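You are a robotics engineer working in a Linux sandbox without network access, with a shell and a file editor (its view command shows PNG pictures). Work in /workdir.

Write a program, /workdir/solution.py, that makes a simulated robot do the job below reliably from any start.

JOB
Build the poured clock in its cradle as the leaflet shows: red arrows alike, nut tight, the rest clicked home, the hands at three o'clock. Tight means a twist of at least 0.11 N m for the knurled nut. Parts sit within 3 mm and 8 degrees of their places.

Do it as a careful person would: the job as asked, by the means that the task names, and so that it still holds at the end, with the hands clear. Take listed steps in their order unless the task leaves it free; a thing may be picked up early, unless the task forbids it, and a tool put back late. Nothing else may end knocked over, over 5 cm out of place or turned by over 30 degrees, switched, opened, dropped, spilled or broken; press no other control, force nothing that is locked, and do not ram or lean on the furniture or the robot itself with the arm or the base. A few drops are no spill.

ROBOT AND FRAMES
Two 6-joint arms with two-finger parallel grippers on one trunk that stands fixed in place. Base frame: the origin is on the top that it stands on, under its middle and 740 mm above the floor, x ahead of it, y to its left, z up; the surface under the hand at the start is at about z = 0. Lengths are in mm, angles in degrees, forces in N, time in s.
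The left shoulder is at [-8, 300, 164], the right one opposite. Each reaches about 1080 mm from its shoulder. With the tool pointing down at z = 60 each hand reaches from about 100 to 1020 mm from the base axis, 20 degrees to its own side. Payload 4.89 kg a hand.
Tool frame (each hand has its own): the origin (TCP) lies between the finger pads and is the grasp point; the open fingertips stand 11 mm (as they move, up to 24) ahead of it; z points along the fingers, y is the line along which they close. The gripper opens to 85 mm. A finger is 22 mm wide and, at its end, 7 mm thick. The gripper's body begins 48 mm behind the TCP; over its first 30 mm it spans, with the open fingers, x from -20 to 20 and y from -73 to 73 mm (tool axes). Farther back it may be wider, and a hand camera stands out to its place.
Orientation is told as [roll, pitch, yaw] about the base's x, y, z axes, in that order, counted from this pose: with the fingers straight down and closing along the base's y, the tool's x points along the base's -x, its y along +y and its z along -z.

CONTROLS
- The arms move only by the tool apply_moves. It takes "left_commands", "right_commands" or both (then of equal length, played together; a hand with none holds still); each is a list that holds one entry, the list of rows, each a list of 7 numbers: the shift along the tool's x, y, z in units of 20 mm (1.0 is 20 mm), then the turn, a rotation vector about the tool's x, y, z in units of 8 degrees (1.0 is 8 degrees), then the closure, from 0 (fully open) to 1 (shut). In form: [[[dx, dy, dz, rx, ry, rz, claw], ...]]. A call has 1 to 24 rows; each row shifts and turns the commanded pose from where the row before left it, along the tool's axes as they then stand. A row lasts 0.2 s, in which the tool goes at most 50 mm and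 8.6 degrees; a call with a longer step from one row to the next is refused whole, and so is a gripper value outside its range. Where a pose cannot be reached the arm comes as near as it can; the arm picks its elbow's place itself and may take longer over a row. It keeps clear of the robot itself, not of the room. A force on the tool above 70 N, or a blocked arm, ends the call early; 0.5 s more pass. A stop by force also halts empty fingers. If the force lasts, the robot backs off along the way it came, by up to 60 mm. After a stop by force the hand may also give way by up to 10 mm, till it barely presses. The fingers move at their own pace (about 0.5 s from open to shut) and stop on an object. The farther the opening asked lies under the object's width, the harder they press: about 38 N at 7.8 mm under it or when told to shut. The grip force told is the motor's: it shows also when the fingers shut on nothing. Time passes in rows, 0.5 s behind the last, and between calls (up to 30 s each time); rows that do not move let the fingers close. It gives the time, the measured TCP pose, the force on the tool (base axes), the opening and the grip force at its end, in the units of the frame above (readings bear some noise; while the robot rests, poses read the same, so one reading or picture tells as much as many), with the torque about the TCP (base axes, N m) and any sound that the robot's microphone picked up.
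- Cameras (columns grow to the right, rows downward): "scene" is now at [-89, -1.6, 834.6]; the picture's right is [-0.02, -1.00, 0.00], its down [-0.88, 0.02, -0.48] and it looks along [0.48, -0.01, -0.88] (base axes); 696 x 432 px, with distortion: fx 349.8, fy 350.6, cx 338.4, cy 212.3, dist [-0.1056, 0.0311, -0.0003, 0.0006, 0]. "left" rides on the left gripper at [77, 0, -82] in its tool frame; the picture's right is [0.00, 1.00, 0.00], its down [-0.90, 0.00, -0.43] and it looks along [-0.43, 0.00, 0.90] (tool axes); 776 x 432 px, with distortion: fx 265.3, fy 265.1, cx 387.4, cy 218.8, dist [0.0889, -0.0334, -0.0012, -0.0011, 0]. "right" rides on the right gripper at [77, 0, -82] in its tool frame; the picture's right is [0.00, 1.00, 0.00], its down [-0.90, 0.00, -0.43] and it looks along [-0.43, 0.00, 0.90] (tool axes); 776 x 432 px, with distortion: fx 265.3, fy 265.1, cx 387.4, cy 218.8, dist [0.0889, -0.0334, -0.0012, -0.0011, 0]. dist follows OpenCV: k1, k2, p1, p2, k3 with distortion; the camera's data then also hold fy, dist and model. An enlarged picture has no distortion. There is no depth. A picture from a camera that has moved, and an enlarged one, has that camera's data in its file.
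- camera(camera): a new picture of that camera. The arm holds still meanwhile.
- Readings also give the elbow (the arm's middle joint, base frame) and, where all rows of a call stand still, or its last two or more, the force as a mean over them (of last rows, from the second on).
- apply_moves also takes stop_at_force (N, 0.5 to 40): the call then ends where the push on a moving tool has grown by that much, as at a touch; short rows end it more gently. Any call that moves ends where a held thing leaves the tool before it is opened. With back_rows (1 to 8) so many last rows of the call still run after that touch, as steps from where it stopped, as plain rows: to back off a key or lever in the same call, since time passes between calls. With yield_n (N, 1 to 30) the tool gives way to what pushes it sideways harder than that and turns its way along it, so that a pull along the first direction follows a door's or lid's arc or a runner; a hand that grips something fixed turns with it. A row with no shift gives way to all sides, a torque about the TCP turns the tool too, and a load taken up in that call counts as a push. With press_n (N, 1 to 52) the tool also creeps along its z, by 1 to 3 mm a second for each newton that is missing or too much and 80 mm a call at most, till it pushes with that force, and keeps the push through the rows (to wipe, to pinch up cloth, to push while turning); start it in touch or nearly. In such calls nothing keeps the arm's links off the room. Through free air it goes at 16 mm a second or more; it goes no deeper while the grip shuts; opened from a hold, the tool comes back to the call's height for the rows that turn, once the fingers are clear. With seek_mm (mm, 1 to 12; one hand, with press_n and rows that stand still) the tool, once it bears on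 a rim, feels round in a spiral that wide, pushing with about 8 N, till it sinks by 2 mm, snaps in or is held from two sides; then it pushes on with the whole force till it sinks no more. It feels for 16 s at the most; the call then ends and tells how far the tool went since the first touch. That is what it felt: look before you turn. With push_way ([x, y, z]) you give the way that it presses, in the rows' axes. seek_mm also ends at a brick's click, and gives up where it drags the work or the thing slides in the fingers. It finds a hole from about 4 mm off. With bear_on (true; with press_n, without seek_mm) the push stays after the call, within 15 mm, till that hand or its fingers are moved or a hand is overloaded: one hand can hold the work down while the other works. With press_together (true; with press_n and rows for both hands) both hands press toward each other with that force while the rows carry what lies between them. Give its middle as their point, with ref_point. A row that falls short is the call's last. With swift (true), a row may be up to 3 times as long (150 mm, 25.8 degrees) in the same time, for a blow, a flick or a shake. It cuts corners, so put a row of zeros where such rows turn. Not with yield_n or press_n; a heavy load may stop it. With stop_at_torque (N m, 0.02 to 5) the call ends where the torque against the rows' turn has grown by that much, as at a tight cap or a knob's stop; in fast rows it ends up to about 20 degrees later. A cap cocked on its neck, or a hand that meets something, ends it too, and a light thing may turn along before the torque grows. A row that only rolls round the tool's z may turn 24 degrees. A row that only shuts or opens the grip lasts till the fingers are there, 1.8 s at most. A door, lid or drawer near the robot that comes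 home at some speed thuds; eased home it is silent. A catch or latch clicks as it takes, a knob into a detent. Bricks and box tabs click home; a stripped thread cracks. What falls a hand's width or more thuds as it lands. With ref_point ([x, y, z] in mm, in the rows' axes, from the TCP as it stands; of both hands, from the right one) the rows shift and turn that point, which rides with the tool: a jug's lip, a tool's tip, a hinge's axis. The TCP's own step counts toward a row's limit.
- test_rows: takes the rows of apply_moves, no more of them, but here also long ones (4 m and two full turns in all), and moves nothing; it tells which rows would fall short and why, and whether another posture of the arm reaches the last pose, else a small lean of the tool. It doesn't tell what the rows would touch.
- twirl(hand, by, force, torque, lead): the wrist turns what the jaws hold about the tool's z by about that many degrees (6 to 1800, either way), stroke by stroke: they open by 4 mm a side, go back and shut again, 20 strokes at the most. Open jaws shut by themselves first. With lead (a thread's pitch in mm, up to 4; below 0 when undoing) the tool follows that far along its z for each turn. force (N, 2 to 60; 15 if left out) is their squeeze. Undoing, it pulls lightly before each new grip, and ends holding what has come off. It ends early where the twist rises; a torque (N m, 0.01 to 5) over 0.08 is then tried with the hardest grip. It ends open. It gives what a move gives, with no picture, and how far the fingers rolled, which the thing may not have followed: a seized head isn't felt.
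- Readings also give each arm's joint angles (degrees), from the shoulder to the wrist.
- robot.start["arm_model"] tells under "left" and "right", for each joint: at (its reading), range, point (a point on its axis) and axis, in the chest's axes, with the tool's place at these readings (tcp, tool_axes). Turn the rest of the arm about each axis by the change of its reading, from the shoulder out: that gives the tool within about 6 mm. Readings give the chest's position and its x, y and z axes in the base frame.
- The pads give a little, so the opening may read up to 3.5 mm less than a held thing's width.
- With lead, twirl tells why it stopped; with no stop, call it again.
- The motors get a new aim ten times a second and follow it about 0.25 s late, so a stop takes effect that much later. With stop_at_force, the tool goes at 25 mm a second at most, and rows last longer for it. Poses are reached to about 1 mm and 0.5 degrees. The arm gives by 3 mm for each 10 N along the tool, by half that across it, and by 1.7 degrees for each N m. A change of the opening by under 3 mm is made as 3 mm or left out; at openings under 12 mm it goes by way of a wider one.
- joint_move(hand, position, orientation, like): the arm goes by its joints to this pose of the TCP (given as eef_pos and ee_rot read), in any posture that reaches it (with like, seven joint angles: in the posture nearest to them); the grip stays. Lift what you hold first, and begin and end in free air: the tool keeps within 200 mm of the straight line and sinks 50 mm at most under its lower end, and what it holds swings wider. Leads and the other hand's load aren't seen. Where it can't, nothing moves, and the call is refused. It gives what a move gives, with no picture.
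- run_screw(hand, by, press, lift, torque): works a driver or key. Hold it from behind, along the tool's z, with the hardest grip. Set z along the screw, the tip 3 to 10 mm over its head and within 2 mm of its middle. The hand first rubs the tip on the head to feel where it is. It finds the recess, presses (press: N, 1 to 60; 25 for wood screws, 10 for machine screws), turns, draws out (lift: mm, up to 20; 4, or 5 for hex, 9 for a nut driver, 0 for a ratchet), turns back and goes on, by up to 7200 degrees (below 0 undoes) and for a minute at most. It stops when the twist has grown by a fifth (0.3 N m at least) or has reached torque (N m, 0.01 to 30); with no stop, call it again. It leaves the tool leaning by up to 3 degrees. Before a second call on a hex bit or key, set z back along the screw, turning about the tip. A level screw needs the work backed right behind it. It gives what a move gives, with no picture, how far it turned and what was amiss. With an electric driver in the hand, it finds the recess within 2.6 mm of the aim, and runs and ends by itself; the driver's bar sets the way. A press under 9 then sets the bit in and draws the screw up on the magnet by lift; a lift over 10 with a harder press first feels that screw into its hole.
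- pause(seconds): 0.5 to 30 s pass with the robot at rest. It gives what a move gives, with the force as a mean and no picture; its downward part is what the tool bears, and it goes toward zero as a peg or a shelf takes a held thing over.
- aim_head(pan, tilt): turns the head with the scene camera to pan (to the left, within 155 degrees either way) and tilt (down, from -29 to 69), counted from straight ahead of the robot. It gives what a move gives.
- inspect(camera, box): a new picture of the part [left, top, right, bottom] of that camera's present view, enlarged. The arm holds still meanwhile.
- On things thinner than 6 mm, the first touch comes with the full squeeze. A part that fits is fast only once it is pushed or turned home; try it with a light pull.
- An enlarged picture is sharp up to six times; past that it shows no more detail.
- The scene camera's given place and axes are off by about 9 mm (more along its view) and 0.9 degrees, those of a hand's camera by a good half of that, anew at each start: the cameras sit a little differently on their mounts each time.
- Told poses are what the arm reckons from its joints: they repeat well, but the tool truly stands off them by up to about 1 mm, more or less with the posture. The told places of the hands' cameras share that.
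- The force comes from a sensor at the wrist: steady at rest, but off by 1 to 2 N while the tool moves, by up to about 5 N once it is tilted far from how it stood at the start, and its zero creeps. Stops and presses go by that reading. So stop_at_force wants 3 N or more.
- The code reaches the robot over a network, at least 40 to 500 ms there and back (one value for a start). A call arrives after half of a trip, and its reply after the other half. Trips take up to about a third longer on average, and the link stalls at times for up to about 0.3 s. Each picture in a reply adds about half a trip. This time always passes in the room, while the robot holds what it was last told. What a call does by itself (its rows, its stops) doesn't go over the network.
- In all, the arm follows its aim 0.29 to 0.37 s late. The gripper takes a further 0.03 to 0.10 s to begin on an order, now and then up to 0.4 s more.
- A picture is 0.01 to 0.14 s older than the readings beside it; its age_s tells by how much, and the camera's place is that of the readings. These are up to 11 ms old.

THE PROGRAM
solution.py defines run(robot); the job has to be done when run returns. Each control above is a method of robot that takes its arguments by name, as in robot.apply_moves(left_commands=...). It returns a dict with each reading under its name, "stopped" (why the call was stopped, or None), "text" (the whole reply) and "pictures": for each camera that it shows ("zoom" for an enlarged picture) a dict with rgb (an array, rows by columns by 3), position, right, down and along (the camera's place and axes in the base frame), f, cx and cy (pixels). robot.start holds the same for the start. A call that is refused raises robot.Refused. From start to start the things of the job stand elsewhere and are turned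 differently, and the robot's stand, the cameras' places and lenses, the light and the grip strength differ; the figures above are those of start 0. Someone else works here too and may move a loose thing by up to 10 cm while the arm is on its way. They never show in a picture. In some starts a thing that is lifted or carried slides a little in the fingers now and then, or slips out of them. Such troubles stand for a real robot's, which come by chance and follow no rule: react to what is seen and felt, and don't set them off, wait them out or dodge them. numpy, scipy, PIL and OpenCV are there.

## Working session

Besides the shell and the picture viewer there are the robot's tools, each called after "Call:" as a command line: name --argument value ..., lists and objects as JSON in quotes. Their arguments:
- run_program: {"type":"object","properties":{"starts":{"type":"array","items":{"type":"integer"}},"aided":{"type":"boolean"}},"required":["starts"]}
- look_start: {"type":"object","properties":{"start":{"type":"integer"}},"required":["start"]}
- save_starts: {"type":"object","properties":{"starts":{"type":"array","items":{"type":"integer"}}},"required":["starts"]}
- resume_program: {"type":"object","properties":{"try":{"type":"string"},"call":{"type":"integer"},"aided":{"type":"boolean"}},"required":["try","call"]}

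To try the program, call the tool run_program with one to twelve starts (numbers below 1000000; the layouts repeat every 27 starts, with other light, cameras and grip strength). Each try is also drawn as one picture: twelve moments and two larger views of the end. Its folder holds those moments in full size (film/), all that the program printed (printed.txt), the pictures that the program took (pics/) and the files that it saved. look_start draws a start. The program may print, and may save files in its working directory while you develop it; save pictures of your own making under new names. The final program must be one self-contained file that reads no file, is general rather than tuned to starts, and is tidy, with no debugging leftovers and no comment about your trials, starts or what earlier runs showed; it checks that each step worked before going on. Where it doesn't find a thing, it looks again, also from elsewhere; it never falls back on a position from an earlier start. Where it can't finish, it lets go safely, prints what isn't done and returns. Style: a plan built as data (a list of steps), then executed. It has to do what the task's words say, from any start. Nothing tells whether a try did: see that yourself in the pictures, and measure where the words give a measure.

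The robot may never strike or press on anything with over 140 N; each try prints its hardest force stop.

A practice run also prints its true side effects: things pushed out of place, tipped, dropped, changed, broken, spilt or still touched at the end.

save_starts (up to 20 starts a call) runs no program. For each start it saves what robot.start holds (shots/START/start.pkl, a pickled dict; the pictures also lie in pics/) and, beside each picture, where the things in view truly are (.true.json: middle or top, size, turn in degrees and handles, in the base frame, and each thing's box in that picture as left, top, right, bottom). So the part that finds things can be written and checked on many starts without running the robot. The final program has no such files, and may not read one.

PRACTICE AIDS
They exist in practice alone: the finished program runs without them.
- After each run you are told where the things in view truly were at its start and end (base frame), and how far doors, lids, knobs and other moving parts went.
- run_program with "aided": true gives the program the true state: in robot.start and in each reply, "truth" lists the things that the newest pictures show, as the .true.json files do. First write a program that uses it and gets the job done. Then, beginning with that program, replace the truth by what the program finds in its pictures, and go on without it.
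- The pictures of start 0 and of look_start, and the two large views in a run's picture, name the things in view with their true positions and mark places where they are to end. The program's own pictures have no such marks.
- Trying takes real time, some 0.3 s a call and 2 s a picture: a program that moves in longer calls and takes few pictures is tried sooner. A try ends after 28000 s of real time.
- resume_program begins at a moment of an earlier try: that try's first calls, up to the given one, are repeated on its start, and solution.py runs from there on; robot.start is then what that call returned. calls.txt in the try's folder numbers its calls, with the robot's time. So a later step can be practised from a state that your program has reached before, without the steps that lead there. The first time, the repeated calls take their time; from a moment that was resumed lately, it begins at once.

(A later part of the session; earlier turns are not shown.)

View /workdir/tmp/a.png

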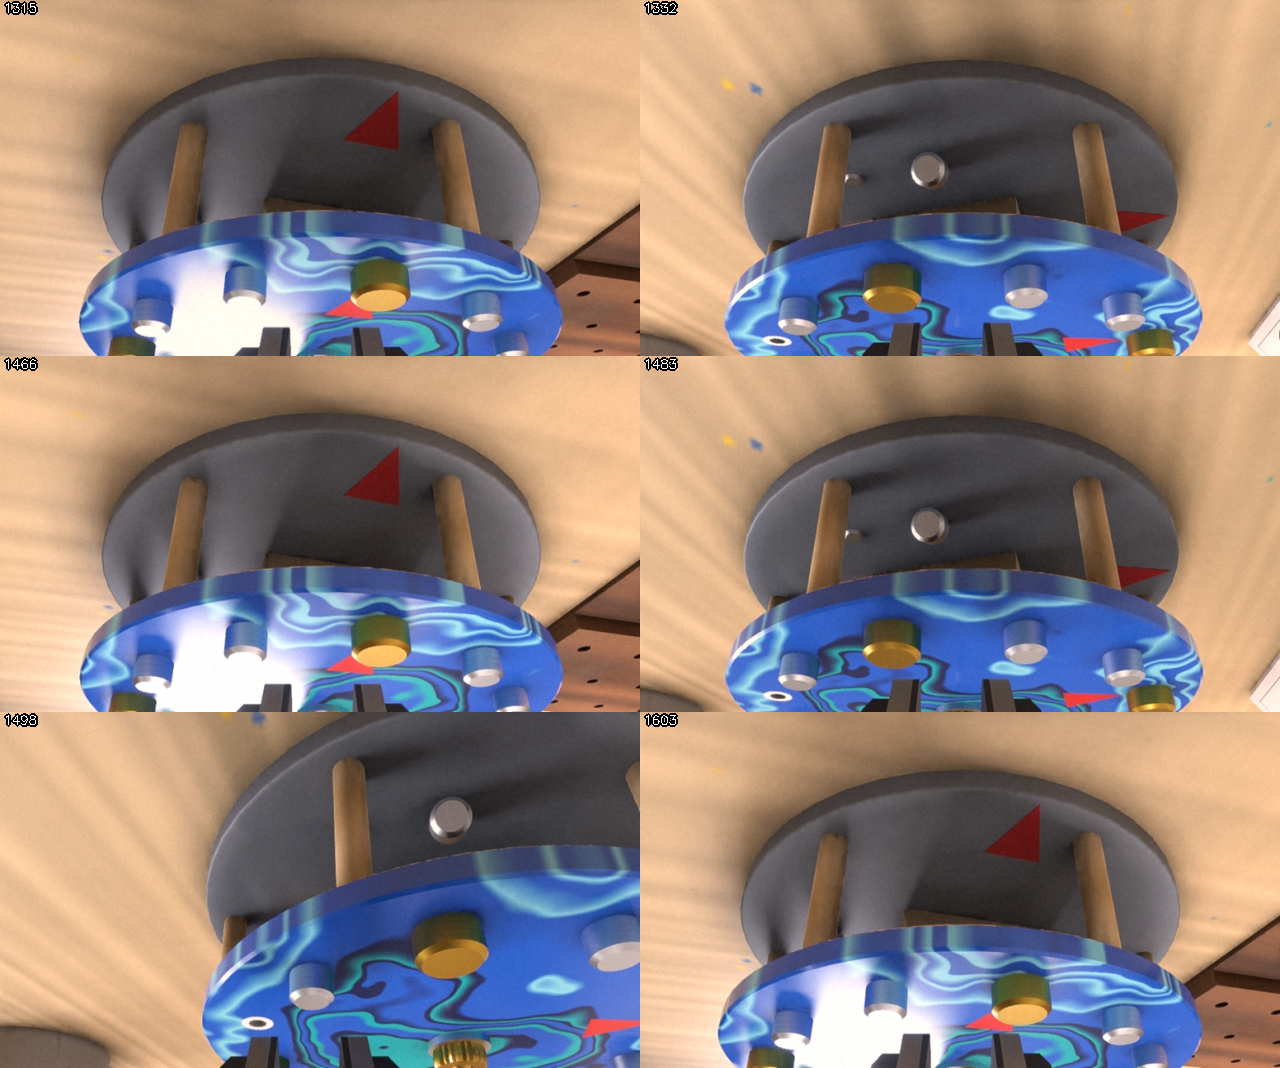

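```bash
cd /workdir && n=$(grep -n "^STEP 19" runs/051_start148/log.txt | cut -d: -f1); tail -n +$n runs/051_start148/log.txt | grep -A12 ">> examine" | cut -c1-150 | head -50; cat dev/idv.py; cat src/32_fit.py src/33_outline.py
```

```text
>> examine small marker [239.6 148.5 75.4] t73 b17 fit0.50
1227 test_ t=  every row is in reach
1228 apply t=2523.9  L21 p[268.7 192.8 175.6] r[0.0 0.2 -10.4] F[-1.8 -0.2 0.8] g15.8/0 
1229 inspe t= {'camera': 'left'} 
1230 apply t=2525.8  L5 p[250.9 94.2 176.4] r[-0.2 0.2 -10.3] F[-1.1 -0.8 1.0] g15.8/0 
1231 inspe t= {'camera': 'left'} 
ID 2 [239.6 148.5 75.4] 2.0s
1232 inspe t= {'camera': 'left'} 
<< examine None 13s
>> search small marker
1233 test_ t=  every row is in reach
1234 apply t=2532.6  L16 p[335.0 379.0 245.1] r[-0.1 0.1 99.8] F[-1.4 -0.0 0.7] g15.8/0 
1235 inspe t= {'camera': 'left'} 
--
>> examine small marker [315.5 174.1 15.0] t62 b87 fit0.60
1343 test_ t=  every row is in reach
1344 apply t=2719.3  L17 p[335.2 219.0 116.9] r[-0.3 -20.3 -40.4] F[-1.1 0.1 -0.9] g15.8/0 
1345 inspe t= {'camera': 'left'} 
1346 apply t=2721.2  L5 p[270.6 142.9 117.4] r[-0.3 -20.3 -40.4] F[-1.8 -0.3 -0.8] g15.8/0 
1347 inspe t= {'camera': 'left'} 
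ID 2 [315.5 174.1 15.0] 3.0s
1348 inspe t= {'camera': 'left'} 
1349 inspe t= {'camera': 'left'} 
ID 1 [313.1 208.9 8.0] 1.7s
1350 inspe t= {'camera': 'left'} 
ID 1 [230.3 -32.3 8.0] 1.8s
1351 inspe t= {'camera': 'left'} 
--
>> examine small marker [222.1 137.0 15.4] t90 b-147 fit0.44
1510 test_ t=  every row is in reach
1511 apply t=2974.6  L22 p[215.3 187.5 117.1] r[-0.4 -20.0 -10.1] F[-1.0 -1.4 -0.9] g15.8/0 
1512 inspe t= {'camera': 'left'} 
1513 apply t=2976.5  L5 p[198.3 89.1 117.5] r[-0.3 -19.9 -10.1] F[-1.0 -1.7 -0.1] g15.8/0 
1514 inspe t= {'camera': 'left'} 
ID 2 [222.1 137.0 15.4] 1.2s
1515 inspe t= {'camera': 'left'} 
1516 inspe t= {'camera': 'left'} 
ID 1 [288.1 13.4 8.0] 1.5s
1517 inspe t= {'camera': 'left'} 
ID 1 [265.3 21.8 8.0] 1.5s
1518 inspe t= {'camera': 'left'} 
--
>> examine small marker [315.9 174.0 15.0] t61 b88 fit0.59
1525 test_ t=  every row is in reach
1526 apply t=2993.1  L9 p[327.4 227.0 114.5] r[-0.2 0.0 9.9] F[-1.1 -1.0 -0.1] g15.8/0 
1527 inspe t= {'camera': 'left'} 
1528 apply t=2994.9  L5 p[344.0 128.4 114.1] r[-0.2 0.0 9.9] F[-1.1 -1.1 0.5] g15.8/0 
1529 inspe t= {'camera': 'left'} 
ID 2 [315.9 174.0 15.0] 1.5s
1530 inspe t= {'camera': 'left'} 
# idv.py DIR x y : pictures of identify calls near a point, with the best outline
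from data import *
def recs(d): return pickle.load(open(d+'/ident.pkl','rb'))
def views_of(d,r): return [View(rgb_of(d,n),Pose(p,R),f,c,np.zeros(5)) for n,p,R,f,c in r['views']]
KN={k.name:k for k in SMALL_KINDS+[HOUR_HAND,MINUTE_HAND,MOVEMENT]}
def room_of(d,r):
    st=calls(d)[0]; chest=Pose(np.array(st['chest position']),np.array(st['chest axes']).T)
    room=Room(Pose(*r['rack']),Pose(*r['cradle']),[Arm(st['arm_model'][h],chest) for h in HANDS]); room.face=r['face'] and Pose(*r['face']); return room
if __name__=='__main__':
    d='/workdir/runs/'+sys.argv[1]; p=vec(*map(float,sys.argv[2:5])); ims=[];lab=[]
    for r in recs(d):
        if apart(r['point'],p)<12:
            for v in views_of(d,r):
                ims.append(Patch(v,p,30,0.25).view.rgb); lab.append(f"{len(r['views'])} {r['out'] and round(r['out'][3],2)}")
    montage(ims[:15],5,labels=lab)
# ---------------------------------------------------------------- measuring in pictures

def shades(rgb):
    """Logarithmic brightness, so that contrast does not depend on the light."""
    return np.log(np.asarray(rgb, np.float32) + 6.0)


def light(rgb):
    """Brightness in proportion to the light, in which blur leaves an edge where it is."""
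    return (np.asarray(rgb, np.float32) / 255) ** 2


def tones_of(rgb):
    """Brightness, yellowness and redness, weighted so that a step in each tells about as much."""
    red, green, blue = np.moveaxis(np.log(cv2.GaussianBlur(np.asarray(rgb, np.float32), (0, 0), 0.9) + 25), -1, 0)
    return np.stack([0.3 * (green + blue), 1.5 * (red - blue), 1.5 * (red - green)], -1)


def disc_mean(image, radius, hole=0.0):
    reach = np.arange(-np.ceil(radius), np.ceil(radius) + 1)
    distance = np.hypot(*np.meshgrid(reach, reach))
    kernel = np.clip(radius + 0.5 - distance, 0, 1) * (np.clip(distance - hole + 0.5, 0, 1) if hole else 1)
    return cv2.filter2D(image, -1, (kernel / kernel.sum()).astype(np.float32), borderType=cv2.BORDER_REPLICATE)


def round_edges(plan, image, radius):
    """For each place, how much of a circle round it gets brighter outwards (1 all of it, -1 the reverse)."""
    image = cv2.GaussianBlur(image, (0, 0), 0.8)
    slopes = np.gradient(image / plan.step)
    length = np.hypot(*slopes) + 0.04
    reach = np.arange(-np.ceil(radius / plan.step) - 2, np.ceil(radius / plan.step) + 3)
    offsets = np.meshgrid(reach, reach, indexing="ij")
    distance = np.hypot(*offsets) + 1e-6
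    ring = np.clip(1.2 - np.abs(distance - radius / plan.step), 0, 1)
    return plan.seen * sum(cv2.filter2D(slope / length, -1, (ring * offset / distance / ring.sum()).astype(np.float32))
                           for slope, offset in zip(slopes, offsets))


def match_pattern(plan, response, pattern, yaws):
    """The pose at which a pattern of points gathers most of a response, and the mean that it gathers."""
    best = (-np.inf, None)
    for yaw in yaws:
        total = np.zeros_like(response)
        for dx, dy, _ in pattern @ turn(UP, yaw).T / plan.step:
            total += cv2.warpAffine(response, np.float32([[1, 0, -dy], [0, 1, -dx]]), response.shape[::-1])
        peak = np.unravel_index(total.argmax(), total.shape)
        if total[peak] > best[0]:
            best = (total[peak], Pose(plan.point(*peak), plan.frame.R @ turn(UP, yaw)))
    return best[1], best[0] / len(pattern)


def fit_circle(view, frame, radius, sign, reach, tone=lambda rgb: light(rgb).mean(-1)):
    """Centre and radius of a circular edge in a frame's plane, and the share of it that shows.

    The tone rises outwards where sign is 1 and falls where it is -1.
    """
    rays = circle(1.0, 48) @ frame.R.T
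    centre, share = frame.p, 0.0
    for span in (reach, reach / 2):
        steps = np.linspace(radius - span, radius + span, 41)
        points = centre + rays[:, None] * steps[:, None]
        slope = sign * np.diff(cv2.GaussianBlur(tone(view.sample(points)), (0, 0), 1.5, sigmaY=0.6), axis=1)
        peak = slope.max(1, keepdims=True)
        weight = np.clip(slope - 0.6 * peak, 0, None) * (np.abs(np.arange(40) - slope.argmax(1)[:, None]) < 7) + 1e-9
        found = weight @ (steps[1:] + steps[:-1]) / 2 / weight.sum(1)
        good = view.shows(points).all(1) & (peak[:, 0] > max(0.2 * np.median(peak), 0))
        if good.sum() < 12:
            return centre, radius, 0.0
        terms = np.column_stack([rays @ frame.R[:, :2], np.ones(48)])[good]
        fit = least_squares(lambda x: terms @ x - found[good], vec(0, 0, radius), loss="cauchy", f_scale=reach / 12)
        centre, radius, share = centre + frame.R[:, :2] @ fit.x[:2], fit.x[2], np.sum(np.abs(fit.fun) < reach / 6) / 48
    return centre, radius, share


def peak_near(plan, response, point, reach):
    near = np.linalg.norm(plan.points - point, axis=-1) < reach
    return plan.points[np.unravel_index(np.where(near, response, -np.inf).argmax(), response.shape)]


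class Patch:
    """The part of a picture round a point, redrawn at a set scale (mm a pixel), with the edges in it."""

    def __init__(self, view, point, reach, scale, kind=None):
        along = unit(point - view.camera.p)
        right = unit(np.cross(view.camera.R[:, 1], along))
        axes = np.stack([right, np.cross(along, right), along], 1)
        half = int(reach / scale)
        x, y = np.meshgrid(*[np.arange(-half, half + 1) * scale] * 2)
        points = Pose(point, axes).to_base(np.stack([x, y, 0 * x], -1))
        focal = norm(point - view.camera.p) / scale
        self.view = View(view.sample(points), Pose(view.camera.p, axes), vec(focal, focal), vec(half, half), np.zeros(5))
        self.scale, self.seen = scale, view.shows(points)
        tones = tones_of(self.view.rgb)
        dy, dx = np.gradient(tones, axis=(0, 1))
        self.tensor = np.stack([dx * dx, dx * dy, dy * dy], -1).sum(2) * self.seen[..., None]
        self.floor = 0.012 + 2.5 * np.sqrt(np.median(self.tensor[..., 0] + self.tensor[..., 2]))
        radius = np.hypot(x, y) / reach
        arrow = cv2.dilate(np.uint8(tones[..., 2] > 0.85), np.ones((3, 3))) > 0
        tones[arrow] = np.median(tones[radius > 0.85], 0)
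        self.gold = float(np.mean(tones[radius * reach < 10, 1] > 0.85))
        self.figure = self.unlike_ground(tones, radius, 14 if kind in POINTERS else 3)

    @staticmethod
    def unlike_ground(tones, radius, strays):
        """From 0 to 1: how much each pixel differs from 80 colours round the patch's rim, but for shade and some strays."""
        ground = tones[radius > 0.85]
        change = tones[:, :, None] - ground[::len(ground) // 80]
        change[..., 0] = np.maximum(change[..., 0], 0) + np.maximum(-change[..., 0] - 0.4, 0)
        distance = np.sqrt(np.partition(np.einsum("...i,...i", change, change), strays, axis=-1)[..., strays])
        return np.clip(distance / max(0.8 * np.percentile(distance[radius < 0.6], 85), 0.08), 0, 1).astype(np.float32)

    @staticmethod
    def at(image, pixels):
        pixels = pixels.astype(np.float32)
        return cv2.remap(image, pixels[..., 0], pixels[..., 1], cv2.INTER_LINEAR)

    def edge(self, pixels, normals):
        """How strong an edge runs across the normals at these pixels."""
        xx, xy, yy = np.moveaxis(self.at(self.tensor, pixels), -1, 0)
        x, y = normals[:, 0, None], normals[:, 1, None]
        across = np.maximum(xx * x * x + 2 * xy * x * y + yy * y * y, 0)
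        return np.maximum(np.sqrt(across) - 1.2 * np.sqrt(np.maximum(xx + yy - across, 0)), 0)

    def contrast(self, pixels, normals):
        """From -1 to 1: whether the figure lies inside these pixels and the ground outside."""
        step = normals[:, None] * (0.35 / self.scale + 1.5)
        return self.at(self.figure, pixels - step) - self.at(self.figure, pixels + step)

    def support(self, pixels, normals, outer):
        """Up to 1: how well the picture bears out an edge at these pixels."""
        edge = self.edge(pixels, normals)
        edge = edge / (edge + self.floor)
        return np.where(outer[:, None], 0.6 * edge + 0.4 * self.contrast(pixels, normals), edge)


def outline(kind, pose, view, spacing):
    """The edges that a camera sees of a part: points in its frame, normals in the picture, which are its outline."""
    hulls, points, normals = [], [], []
    for piece in kind.pieces:
        pixels = view.project(pose.to_base(piece)).astype(np.float32)
        order = cv2.convexHull(pixels, returnPoints=False)[:, 0]
        corners, sides = pixels[order], np.roll(pixels[order], -1, 0) - pixels[order]
        lengths = np.linalg.norm(sides, axis=1) + 1e-6
        outward = sides[:, ::-1] * [1, -1] / lengths[:, None]
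        ends = np.cumsum(lengths)
        at = np.arange(spacing / 2, ends[-1], spacing)
        side = np.searchsorted(ends, at)
        share = ((ends[side] - at) / lengths[side])[:, None]
        hulls.append((outward, (outward * corners).sum(1)))
        points.append(piece[order][side] * share + piece[np.roll(order, -1)][side] * (1 - share))
        normals.append(outward[side])
    for i in range(len(points)):
        pixels = view.project(pose.to_base(points[i]))
        bare = np.ones(len(pixels), bool)
        for outward, limit in hulls[:i] + hulls[i + 1:]:
            bare &= (pixels @ outward.T - limit).max(1) > 0.8
        points[i], normals[i] = points[i][bare], normals[i][bare]
    outer = sum(map(len, points))
    for radius, z, facing in kind.rims:
        if facing * unit(pose.to_local(view.camera.p))[2] > 0.35:
            size = radius * view.focal[0] / norm(pose.p - view.camera.p)
            ring = circle(radius, max(8, int(4 * size / spacing))) + z * UP
            pixels = view.project(pose.to_base(ring))
            sides = np.roll(pixels, -1, 0) - np.roll(pixels, 1, 0)
            points.append(ring)
            normals.append(sides[:, ::-1] * [1, -1] / np.linalg.norm(sides, axis=1, keepdims=True))
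    return np.concatenate(points), np.concatenate(normals), np.arange(sum(map(len, points))) < outer


def resting(kind, tilt, yaw, spot):
    """The pose of a part that is tilted about its x, points to yaw and has its middle over a spot of a surface."""
    axes = turn(UP, yaw) @ turn(heading(0), tilt)
    middle = axes @ kind.middle
    return Pose(spot - at_height(middle, (kind.points @ axes.T)[:, 2].min()), axes)


def yaws_of(kind, tilt):
    if tilt % 180:
        return range(0, 360, 15)
    return range(0, 360 // kind.symmetry, 4) if kind.symmetry else [0]


def slide_to_fit(kind, pose, patch, reach):
    """Slides a part over its surface to where its outline fits a patch best; gives the fit and the pose."""
    points, normals, outer = outline(kind, pose, patch.view, 4.0)
    steps = np.arange(-int(reach / patch.scale), int(reach / patch.scale) + 1, 1.5)
    shifts = np.stack(np.meshgrid(steps, steps), -1).reshape(-1, 2)
    scores = patch.support(patch.view.project(pose.to_base(points))[:, None] + shifts, normals, outer).mean(0)
    middle, camera = pose.to_base(kind.middle), patch.view.camera
    aside = camera.R[:, :2] @ shifts[scores.argmax()] * camera.to_local(middle)[2] / patch.view.focal[0]
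    return scores.max(), pose.shifted(patch.view.on_level(middle + aside, middle[2]) - middle)


def refine(kind, pose, patches, slack):
    """Draws a part's outline onto the edges of the patches; slack tells how far (mm, degrees) the pose may be off."""
    middle = pose.to_base(kind.middle)

    def moved(x):
        return pose.turned(Rotation.from_rotvec(x[3:], degrees=True).as_matrix(), middle).shifted(x[:3])

    x = np.zeros(6)
    for reach in (5.0, 3.5, 2.5):
        terms, steps = [], np.arange(-reach, reach + 0.1, 0.5)
        for patch in patches:
            points, normals, outer = outline(kind, moved(x), patch.view, 3.0)
            pixels = patch.view.project(moved(x).to_base(points))
            across = pixels[:, None] + normals[:, None] * steps[:, None]
            strength = patch.edge(across, normals)
            strength[outer] *= np.clip(patch.contrast(across, normals)[outer], 0, 1) + 0.1
            weight = (strength * np.exp(-0.5 * (steps / reach) ** 2)) ** 6 + 1e-30
            best = strength.max(1)
            terms.append((patch.view, points, normals, pixels + normals * (weight @ steps / weight.sum(1))[:, None],
                          best / (best + patch.floor)))

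        def misfit(x):
            now = moved(x)
            edges = np.concatenate([((view.project(now.to_base(points)) - goals) * normals).sum(1) * trust
                                    for view, points, normals, goals, trust in terms])
            return np.concatenate([np.sign(edges) * np.sqrt(0.3 * np.log1p((edges / 0.7) ** 2)), x / slack])

        x = least_squares(misfit, x, max_nfev=6, x_scale=[1, 1, 1, 5, 5, 5]).x
    return fit_of(kind, moved(x), patches), moved(x)


def fit_of(kind, pose, patches):
    scores = []
    for patch in patches:
        points, normals, outer = outline(kind, pose, patch.view, 3.0)
        pixels = patch.view.project(pose.to_base(points))[:, None] + normals[:, None] * vec(-0.7, 0, 0.7)[:, None]
        scores.append(patch.support(pixels, normals, outer).max(1).mean())
    return float(np.mean(scores))
```

```bash
cd /workdir && wc -l src/* && cat src/55_handle.py
```

```text
    32 src/00_head.py
    15 src/05_const.py
   116 src/10_geom.py
    94 src/15_arm.py
    74 src/20_parts.py
   199 src/25_room.py
    50 src/26_hand.py
    66 src/30_view.py
    79 src/32_fit.py
   154 src/33_outline.py
   106 src/34_find.py
   286 src/35_spot.py
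   232 src/40_rig.py
   276 src/45_scout.py
   344 src/50_plan.py
   286 src/55_handle.py
   140 src/58_face.py
   259 src/60_build.py
  2808 total
# ---------------------------------------------------------------- handling the small parts

@dataclass
class Seats:
    """The poses in which a part may be at home; it starts down lead above one and counts as in from loose above it."""

    kind: Kind
    poses: list
    lead: float
    loose: float

    @classmethod
    def round(cls, kind, points, lead, loose):
        return cls(kind, [flat_pose(point, yaw) for point in points for yaw in range(0, 360, 30)], lead, loose)


class Handler:
    """Picks parts up, passes them from hand to hand, brings them to their seats and puts them down."""

    def __init__(self, rig, scout):
        self.rig, self.scout, self.room = rig, scout, scout.room
        self.planner = Planner(rig, scout.room)
        self.loads = {}
        self.worked_at = []
        self.entered = None

    def fetch(self, seats):
        """Gets a part into a hand in a grip in which it can go to one of its seats; tells which hand."""
        kind = seats.kind
        for _ in range(8):
            awkward = []
            for thing in self.scout.each(lambda thing: thing.kind is kind):
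                if hand := self.take_for(thing, seats):
                    return hand
                awkward.append(thing)
            if not any(self.work_free(thing) for thing in sorted(awkward, key=self.efforts)):
                self.planner.failed.clear()
            self.scout.search(kind)
        raise Trouble(f"found no {kind.name} that can be picked up")

    def take_for(self, thing, seats):
        """Takes a standing part as it stands, and a lying marker by its peg for the other hand to take its head."""
        kind, planner = thing.kind, self.planner

        def gets_home(hand, grip):
            return next(planner.placings(hand, grip, seats.poses, seats.lead), None) is not None

        def as_it_stands(hand, grip):
            off_axis = grip.slant > 4 or abs(grip.held.p[0]) > 0.6
            blade_hidden = kind in POINTERS and grip.held.R[0, 0] < 0
            return None if kind is NUT and off_axis or not gets_home(hand, grip) else 0.06 * grip.slant + 3 * blade_hidden

        def to_pass_on(hand, grip):
            return 0.5 * (grip.held.p[0] < 0) if hand in givers else None

        if thing.tilt < (20 if kind in POINTERS else 50):
            return self.take(thing, planner.picks(thing, [BODY[kind]], PITCHES, drawback=as_it_stands))
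        if kind not in MARKERS or abs(thing.tilt - 90) > 12:
            return None
        givers = [hand for hand in HANDS if gets_home(OTHER[hand], head_grip(kind))]
        giver = self.take(thing, planner.picks(thing, [BY_THE_PEG], [0], drawback=to_pass_on))
        return giver and self.hand_over(giver)

    def take(self, thing, picks):
        """Makes the first of some grips that the robot has a way to; tells with which hand, or None."""
        for hand, grip in islice(picks, 0 if self.planner.eludes(thing) else 20):
            self.rig.park(OTHER[hand])
            if path := self.rig.route(hand, grip.near, [grip.pose.shifted(-5 * UP), grip.away]):
                self.rig.set_gap(hand, grip.gap)
                self.rig.follow(hand, path, rest=2)
                self.confirm(hand, thing, grip.near)
                self.grasp(hand, thing, grip)
                return hand
        return None

    def confirm(self, hand, thing, pose):
        """Makes sure from a hand's pose just short of a part that the part has stayed where it was."""
        self.rig.settle(hand, pose)
        if not self.scout.still_there(hand, thing):
            again = self.scout.examine(thing)
            if not again or again.kind is not thing.kind or norm(again.pose.p - thing.pose.p) > 2:
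                raise Trouble(f"the {thing.kind.name} is no longer where it was")
            self.rig.park(OTHER[hand])
            self.rig.travel(hand, pose)

    def grasp(self, hand, thing, grip):
        """Goes down round a part and takes it; for a flat washer, till the fingertips touch what it lies on."""
        rig, deeper = self.rig, 2.0 * (thing.kind is WASHER and thing.tilt < 12)
        if rig.touch(hand, grip.pose.shifted(-deeper * UP), step=5) > deeper + 1.5 or not self.shut_on(hand, grip):
            self.planner.failed.append(grip.pose)
            if rig.gap(hand) < EMPTY_GAP:
                self.scout.nothing_at.append(thing.middle)
            rig.grip(hand, grip.gap)
            rig.move(hand, grip.near, step=10)
            raise Trouble(f"the fingers did not get hold of the {thing.kind.name}")
        off = rig.pose(hand).to_local(grip.pose.p) * (thing.kind is not NUT, 0, 1)
        self.room.forget(thing)
        self.loads[hand] = thing.kind, replace(grip, held=grip.held.shifted(off))
        self.planner.failed.append(grip.pose)
        rig.move(hand, grip.away, step=8)
        self.check_load(hand)
        self.planner.failed.pop()

    def shut_on(self, hand, grip):
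        """Shuts the fingers; on a washer only halfway at first, lest they ride up on it. Tells whether they hold the part."""
        rig = self.rig
        if grip.hold.width == WASHER.width:
            before = rig.force(hand)
            rig.grip(hand, grip.hold.width - 4)
            if rig.state[hand + "_finger_force"] < 8 or norm(rig.force(hand) - before) > 20:
                return False
        return self.fits(rig.grip(hand, 0), grip)

    @staticmethod
    def fits(gap, grip):
        """Whether the fingers stand as far apart as a grip should leave them."""
        return max(grip.hold.width - (3.6 if grip.hold.closing is None else 7.5), EMPTY_GAP) < gap < grip.hold.width + 2

    def check_load(self, hand):
        kind, grip = self.loads[hand]
        if not self.fits(self.rig.gap(hand), grip):
            raise Lost(f"the {kind.name} is no longer in the fingers")

    def carry(self, hand, path):
        """Follows a path with a part; slowly by the face's rim, under which a falling part would else be thrown."""
        rig, poses = self.rig, []
        for start, end in zip([rig.aim[hand], *path], path):
            by_the_rim = -20 < apart((start.p + end.p) / 2, self.room.face.p) - FACE_RADIUS < 75
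            poses += rig.line(start, end, 14) if by_the_rim and apart(start.p, end.p) > 14 else [end]
        rig.follow(hand, poses, rest=2)
        self.check_load(hand)

    def hand_over(self, giver):
        """Holds a marker out by its peg, head slanting up, for the other hand to take; tells that hand."""
        rig, taker = self.rig, OTHER[giver]
        kind, giving = self.loads[giver]
        taking, obstacles = head_grip(kind), self.room.obstacles()
        for offer, take in islice(self.planner.meetings(giver, giving, taking), 10):
            axis = -take.R[:, 2]
            ready = take.shifted(35 * axis)
            low_ways = (rig.route(giver, offer, height=height, solids=obstacles) for height in (60, 110))
            if path := next(filter(None, low_ways), None) or rig.route(giver, offer):
                self.carry(giver, path)
                if path := rig.route(taker, ready, [take]):
                    break
        else:
            raise Trouble("the hands have no place to meet")
        rig.set_gap(taker, taking.gap)
        rig.follow(taker, path, rest=2)
        rig.settle(giver, offer)
        rig.settle(taker, ready)
        self.check_load(giver)
        if rig.touch(taker, take, step=5) > 1.5 or not self.shut_on(taker, taking):
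            rig.grip(taker, taking.gap)
            rig.move(taker, ready.shifted(30 * axis), step=15)
            raise Trouble(f"the {taker} hand did not get hold of the marker's head")
        self.loads = {taker: (kind, taking)}
        rig.grip(giver, 16)
        rig.move(giver, offer.shifted(-50 * offer.R[:, 2] - 8 * axis), step=20)
        self.check_load(taker)
        return taker

    def bring_over(self, hand, seats):
        """Brings the held part over a seat as the camera shows them both; tells the seat and the tool's height in it."""
        rig, (kind, grip) = self.rig, self.loads[hand]
        rig.park(OTHER[hand])
        for home, down in islice(self.planner.placings(hand, grip, seats.poses, seats.lead), 12):
            if path := rig.route(hand, grip.tool_for(home.shifted((seats.lead + 25) * UP)), [down]):
                break
        else:
            raise Trouble(f"the {hand} hand has no way to the {kind.name}'s seat")
        self.carry(hand, path)
        if kind in MARKERS:
            home = Pose(self.scout.find_socket(hand, home.p), home.R)
        over = home.shifted(seats.lead * UP)
        rig.move(hand, grip.tool_for(over), step=10, rest=2)
        rig.settle(hand, grip.tool_for(over))
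        if kind in POINTERS and abs(askew := self.scout.find_blade(hand, kind, over) or 0) > 2:
            rig.settle(hand, grip.tool_for(flat_pose(over.p, over.yaw - askew)))
        self.check_load(hand)
        return home, down.p[2]

    def insert(self, hand, seats):
        """Lowers the held part into a seat, feeling for the hole where it meets a rim, and notes which seat."""
        rig = self.rig
        self.entered, height = self.bring_over(hand, seats)
        rig.clicked, axes = False, rig.aim[hand].R
        for seeks in range(4):
            rig.touch(hand, Pose(at_height(rig.aim[hand].p, height - 2), axes))
            self.check_load(hand)
            if rig.clicked or rig.pose(hand).p[2] - height < seats.loose + 0.5 * seeks:
                return
            if seeks < 3:
                rig.press(hand, 9, rows=4, seek_mm=4)
        rig.withdraw(hand, (seats.lead + 10) * UP)
        self.check_load(hand)
        self.entered = None
        raise Trouble(f"the {seats.kind.name} does not go into its seat")

    def let_go(self, hand, shift=35 * UP):
        _, grip = self.loads.pop(hand)
        self.rig.grip(hand, grip.gap)
        self.rig.withdraw(hand, shift)

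    def set_aside(self, thing):
        """Moves a part to an open place on the table; tells whether it could be picked up at all."""
        def bias(axes):
            return awkwardness(thing.kind, thing.pose.R[:, 2] @ axes).min()

        def drawback(hand, grip):
            return settings(thing.kind, grip)[0][0] - bias(grip.pose.R)

        hand = self.take(thing, self.planner.picks(thing, any_holds(thing), STEEP_PITCHES, bias, drawback))
        if hand:
            self.put_down(hand)
        return bool(hand)

    def put_down(self, hand):
        rig, (kind, grip) = self.rig, self.loads[hand]
        rig.park(OTHER[hand])
        for pose in islice(self.planner.rests(hand, kind, grip), 20):
            if path := rig.route(hand, pose.shifted(25 * UP), [pose]):
                self.carry(hand, path)
                rig.touch(hand, pose.shifted(-1.5 * UP), step=5)
                rig.move(hand, rig.aim[hand].shifted(0.5 * UP))
                now = rig.pose(hand)
                self.room.add(Thing(kind, Pose(now.to_base(grip.held.p), now.R @ grip.held.R)))
                return self.let_go(hand, -45 * now.R[:, 2])
        raise Trouble(f"there is no place to put the {kind.name} down")

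    def nudge(self, thing):
        """Pushes a part some way towards the open with shut fingertips; tells whether there was a way to."""
        rig = self.rig
        for hand, start, shift in islice(self.planner.pushes(thing), 12):
            over, way = start.backed(45), unit(shift)
            rig.park(OTHER[hand])
            if path := rig.route(hand, over, [start, start.shifted(shift)]):
                rig.set_gap(hand, 0)
                rig.follow(hand, path, rest=2)
                rig.settle(hand, over)
                if rig.touch(hand, start, step=5) < 2:
                    short = rig.touch(hand, start.shifted(shift), force=8, step=2.5)
                    rig.move(hand, rig.aim[hand].shifted(-3 * way))
                    self.room.forget(thing)
                    self.room.add(Thing(thing.kind, thing.pose.shifted(shift - min(short + 4, norm(shift)) * way)))
                rig.withdraw(hand, over.p - start.p)
                self.planner.failed.clear()
                self.planner.pushed_from.append(start)
                return True
        return False

    def clear_round(self, thing):
        """Moves aside a part that lies close to another; tells whether there was one to move."""
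        def in_the_way(other):
            return other.kind is not STRANGER and 8 < norm(other.middle - thing.middle) < other.kind.reach + 45

        return any(self.set_aside(other) for other in self.scout.each(in_the_way))

    def work_free(self, thing):
        """Gets a part into the open, or else what is in its way; tells whether anything could be done."""
        remedies = [self.nudge, self.clear_round][::-1 if self.efforts(thing) else 1]
        self.worked_at.append(thing.middle)
        return any(remedy(thing) for remedy in (self.set_aside, *remedies))

    def efforts(self, thing):
        """How often it has been tried to get a part away from where it lies."""
        return sum(norm(point - thing.middle) < 12 for point in self.worked_at)

    def empty_hands(self):
        """Puts down whatever a hand still holds, but lets go on the spot at a seat; notes where a part was lost."""
        rig = self.rig
        for hand, (kind, grip) in list(self.loads.items()):
            try:
                if self.entered or rig.gap(hand) < EMPTY_GAP:
                    raise Lost(f"the {kind.name} is gone")
                self.loads[hand] = kind, replace(grip, hold=replace(grip.hold, width=rig.gap(hand)))
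                self.put_down(hand)
            except Trouble as trouble:
                if not isinstance(trouble, Lost):
                    rig.touch(hand, Pose(at_height(rig.aim[hand].p, 20), rig.aim[hand].R))
                self.scout.leads.append(rig.pose(hand).p)
                self.loads.pop(hand, None)
                rig.grip(hand, grip.gap)
                rig.withdraw(hand, 35 * UP)
```

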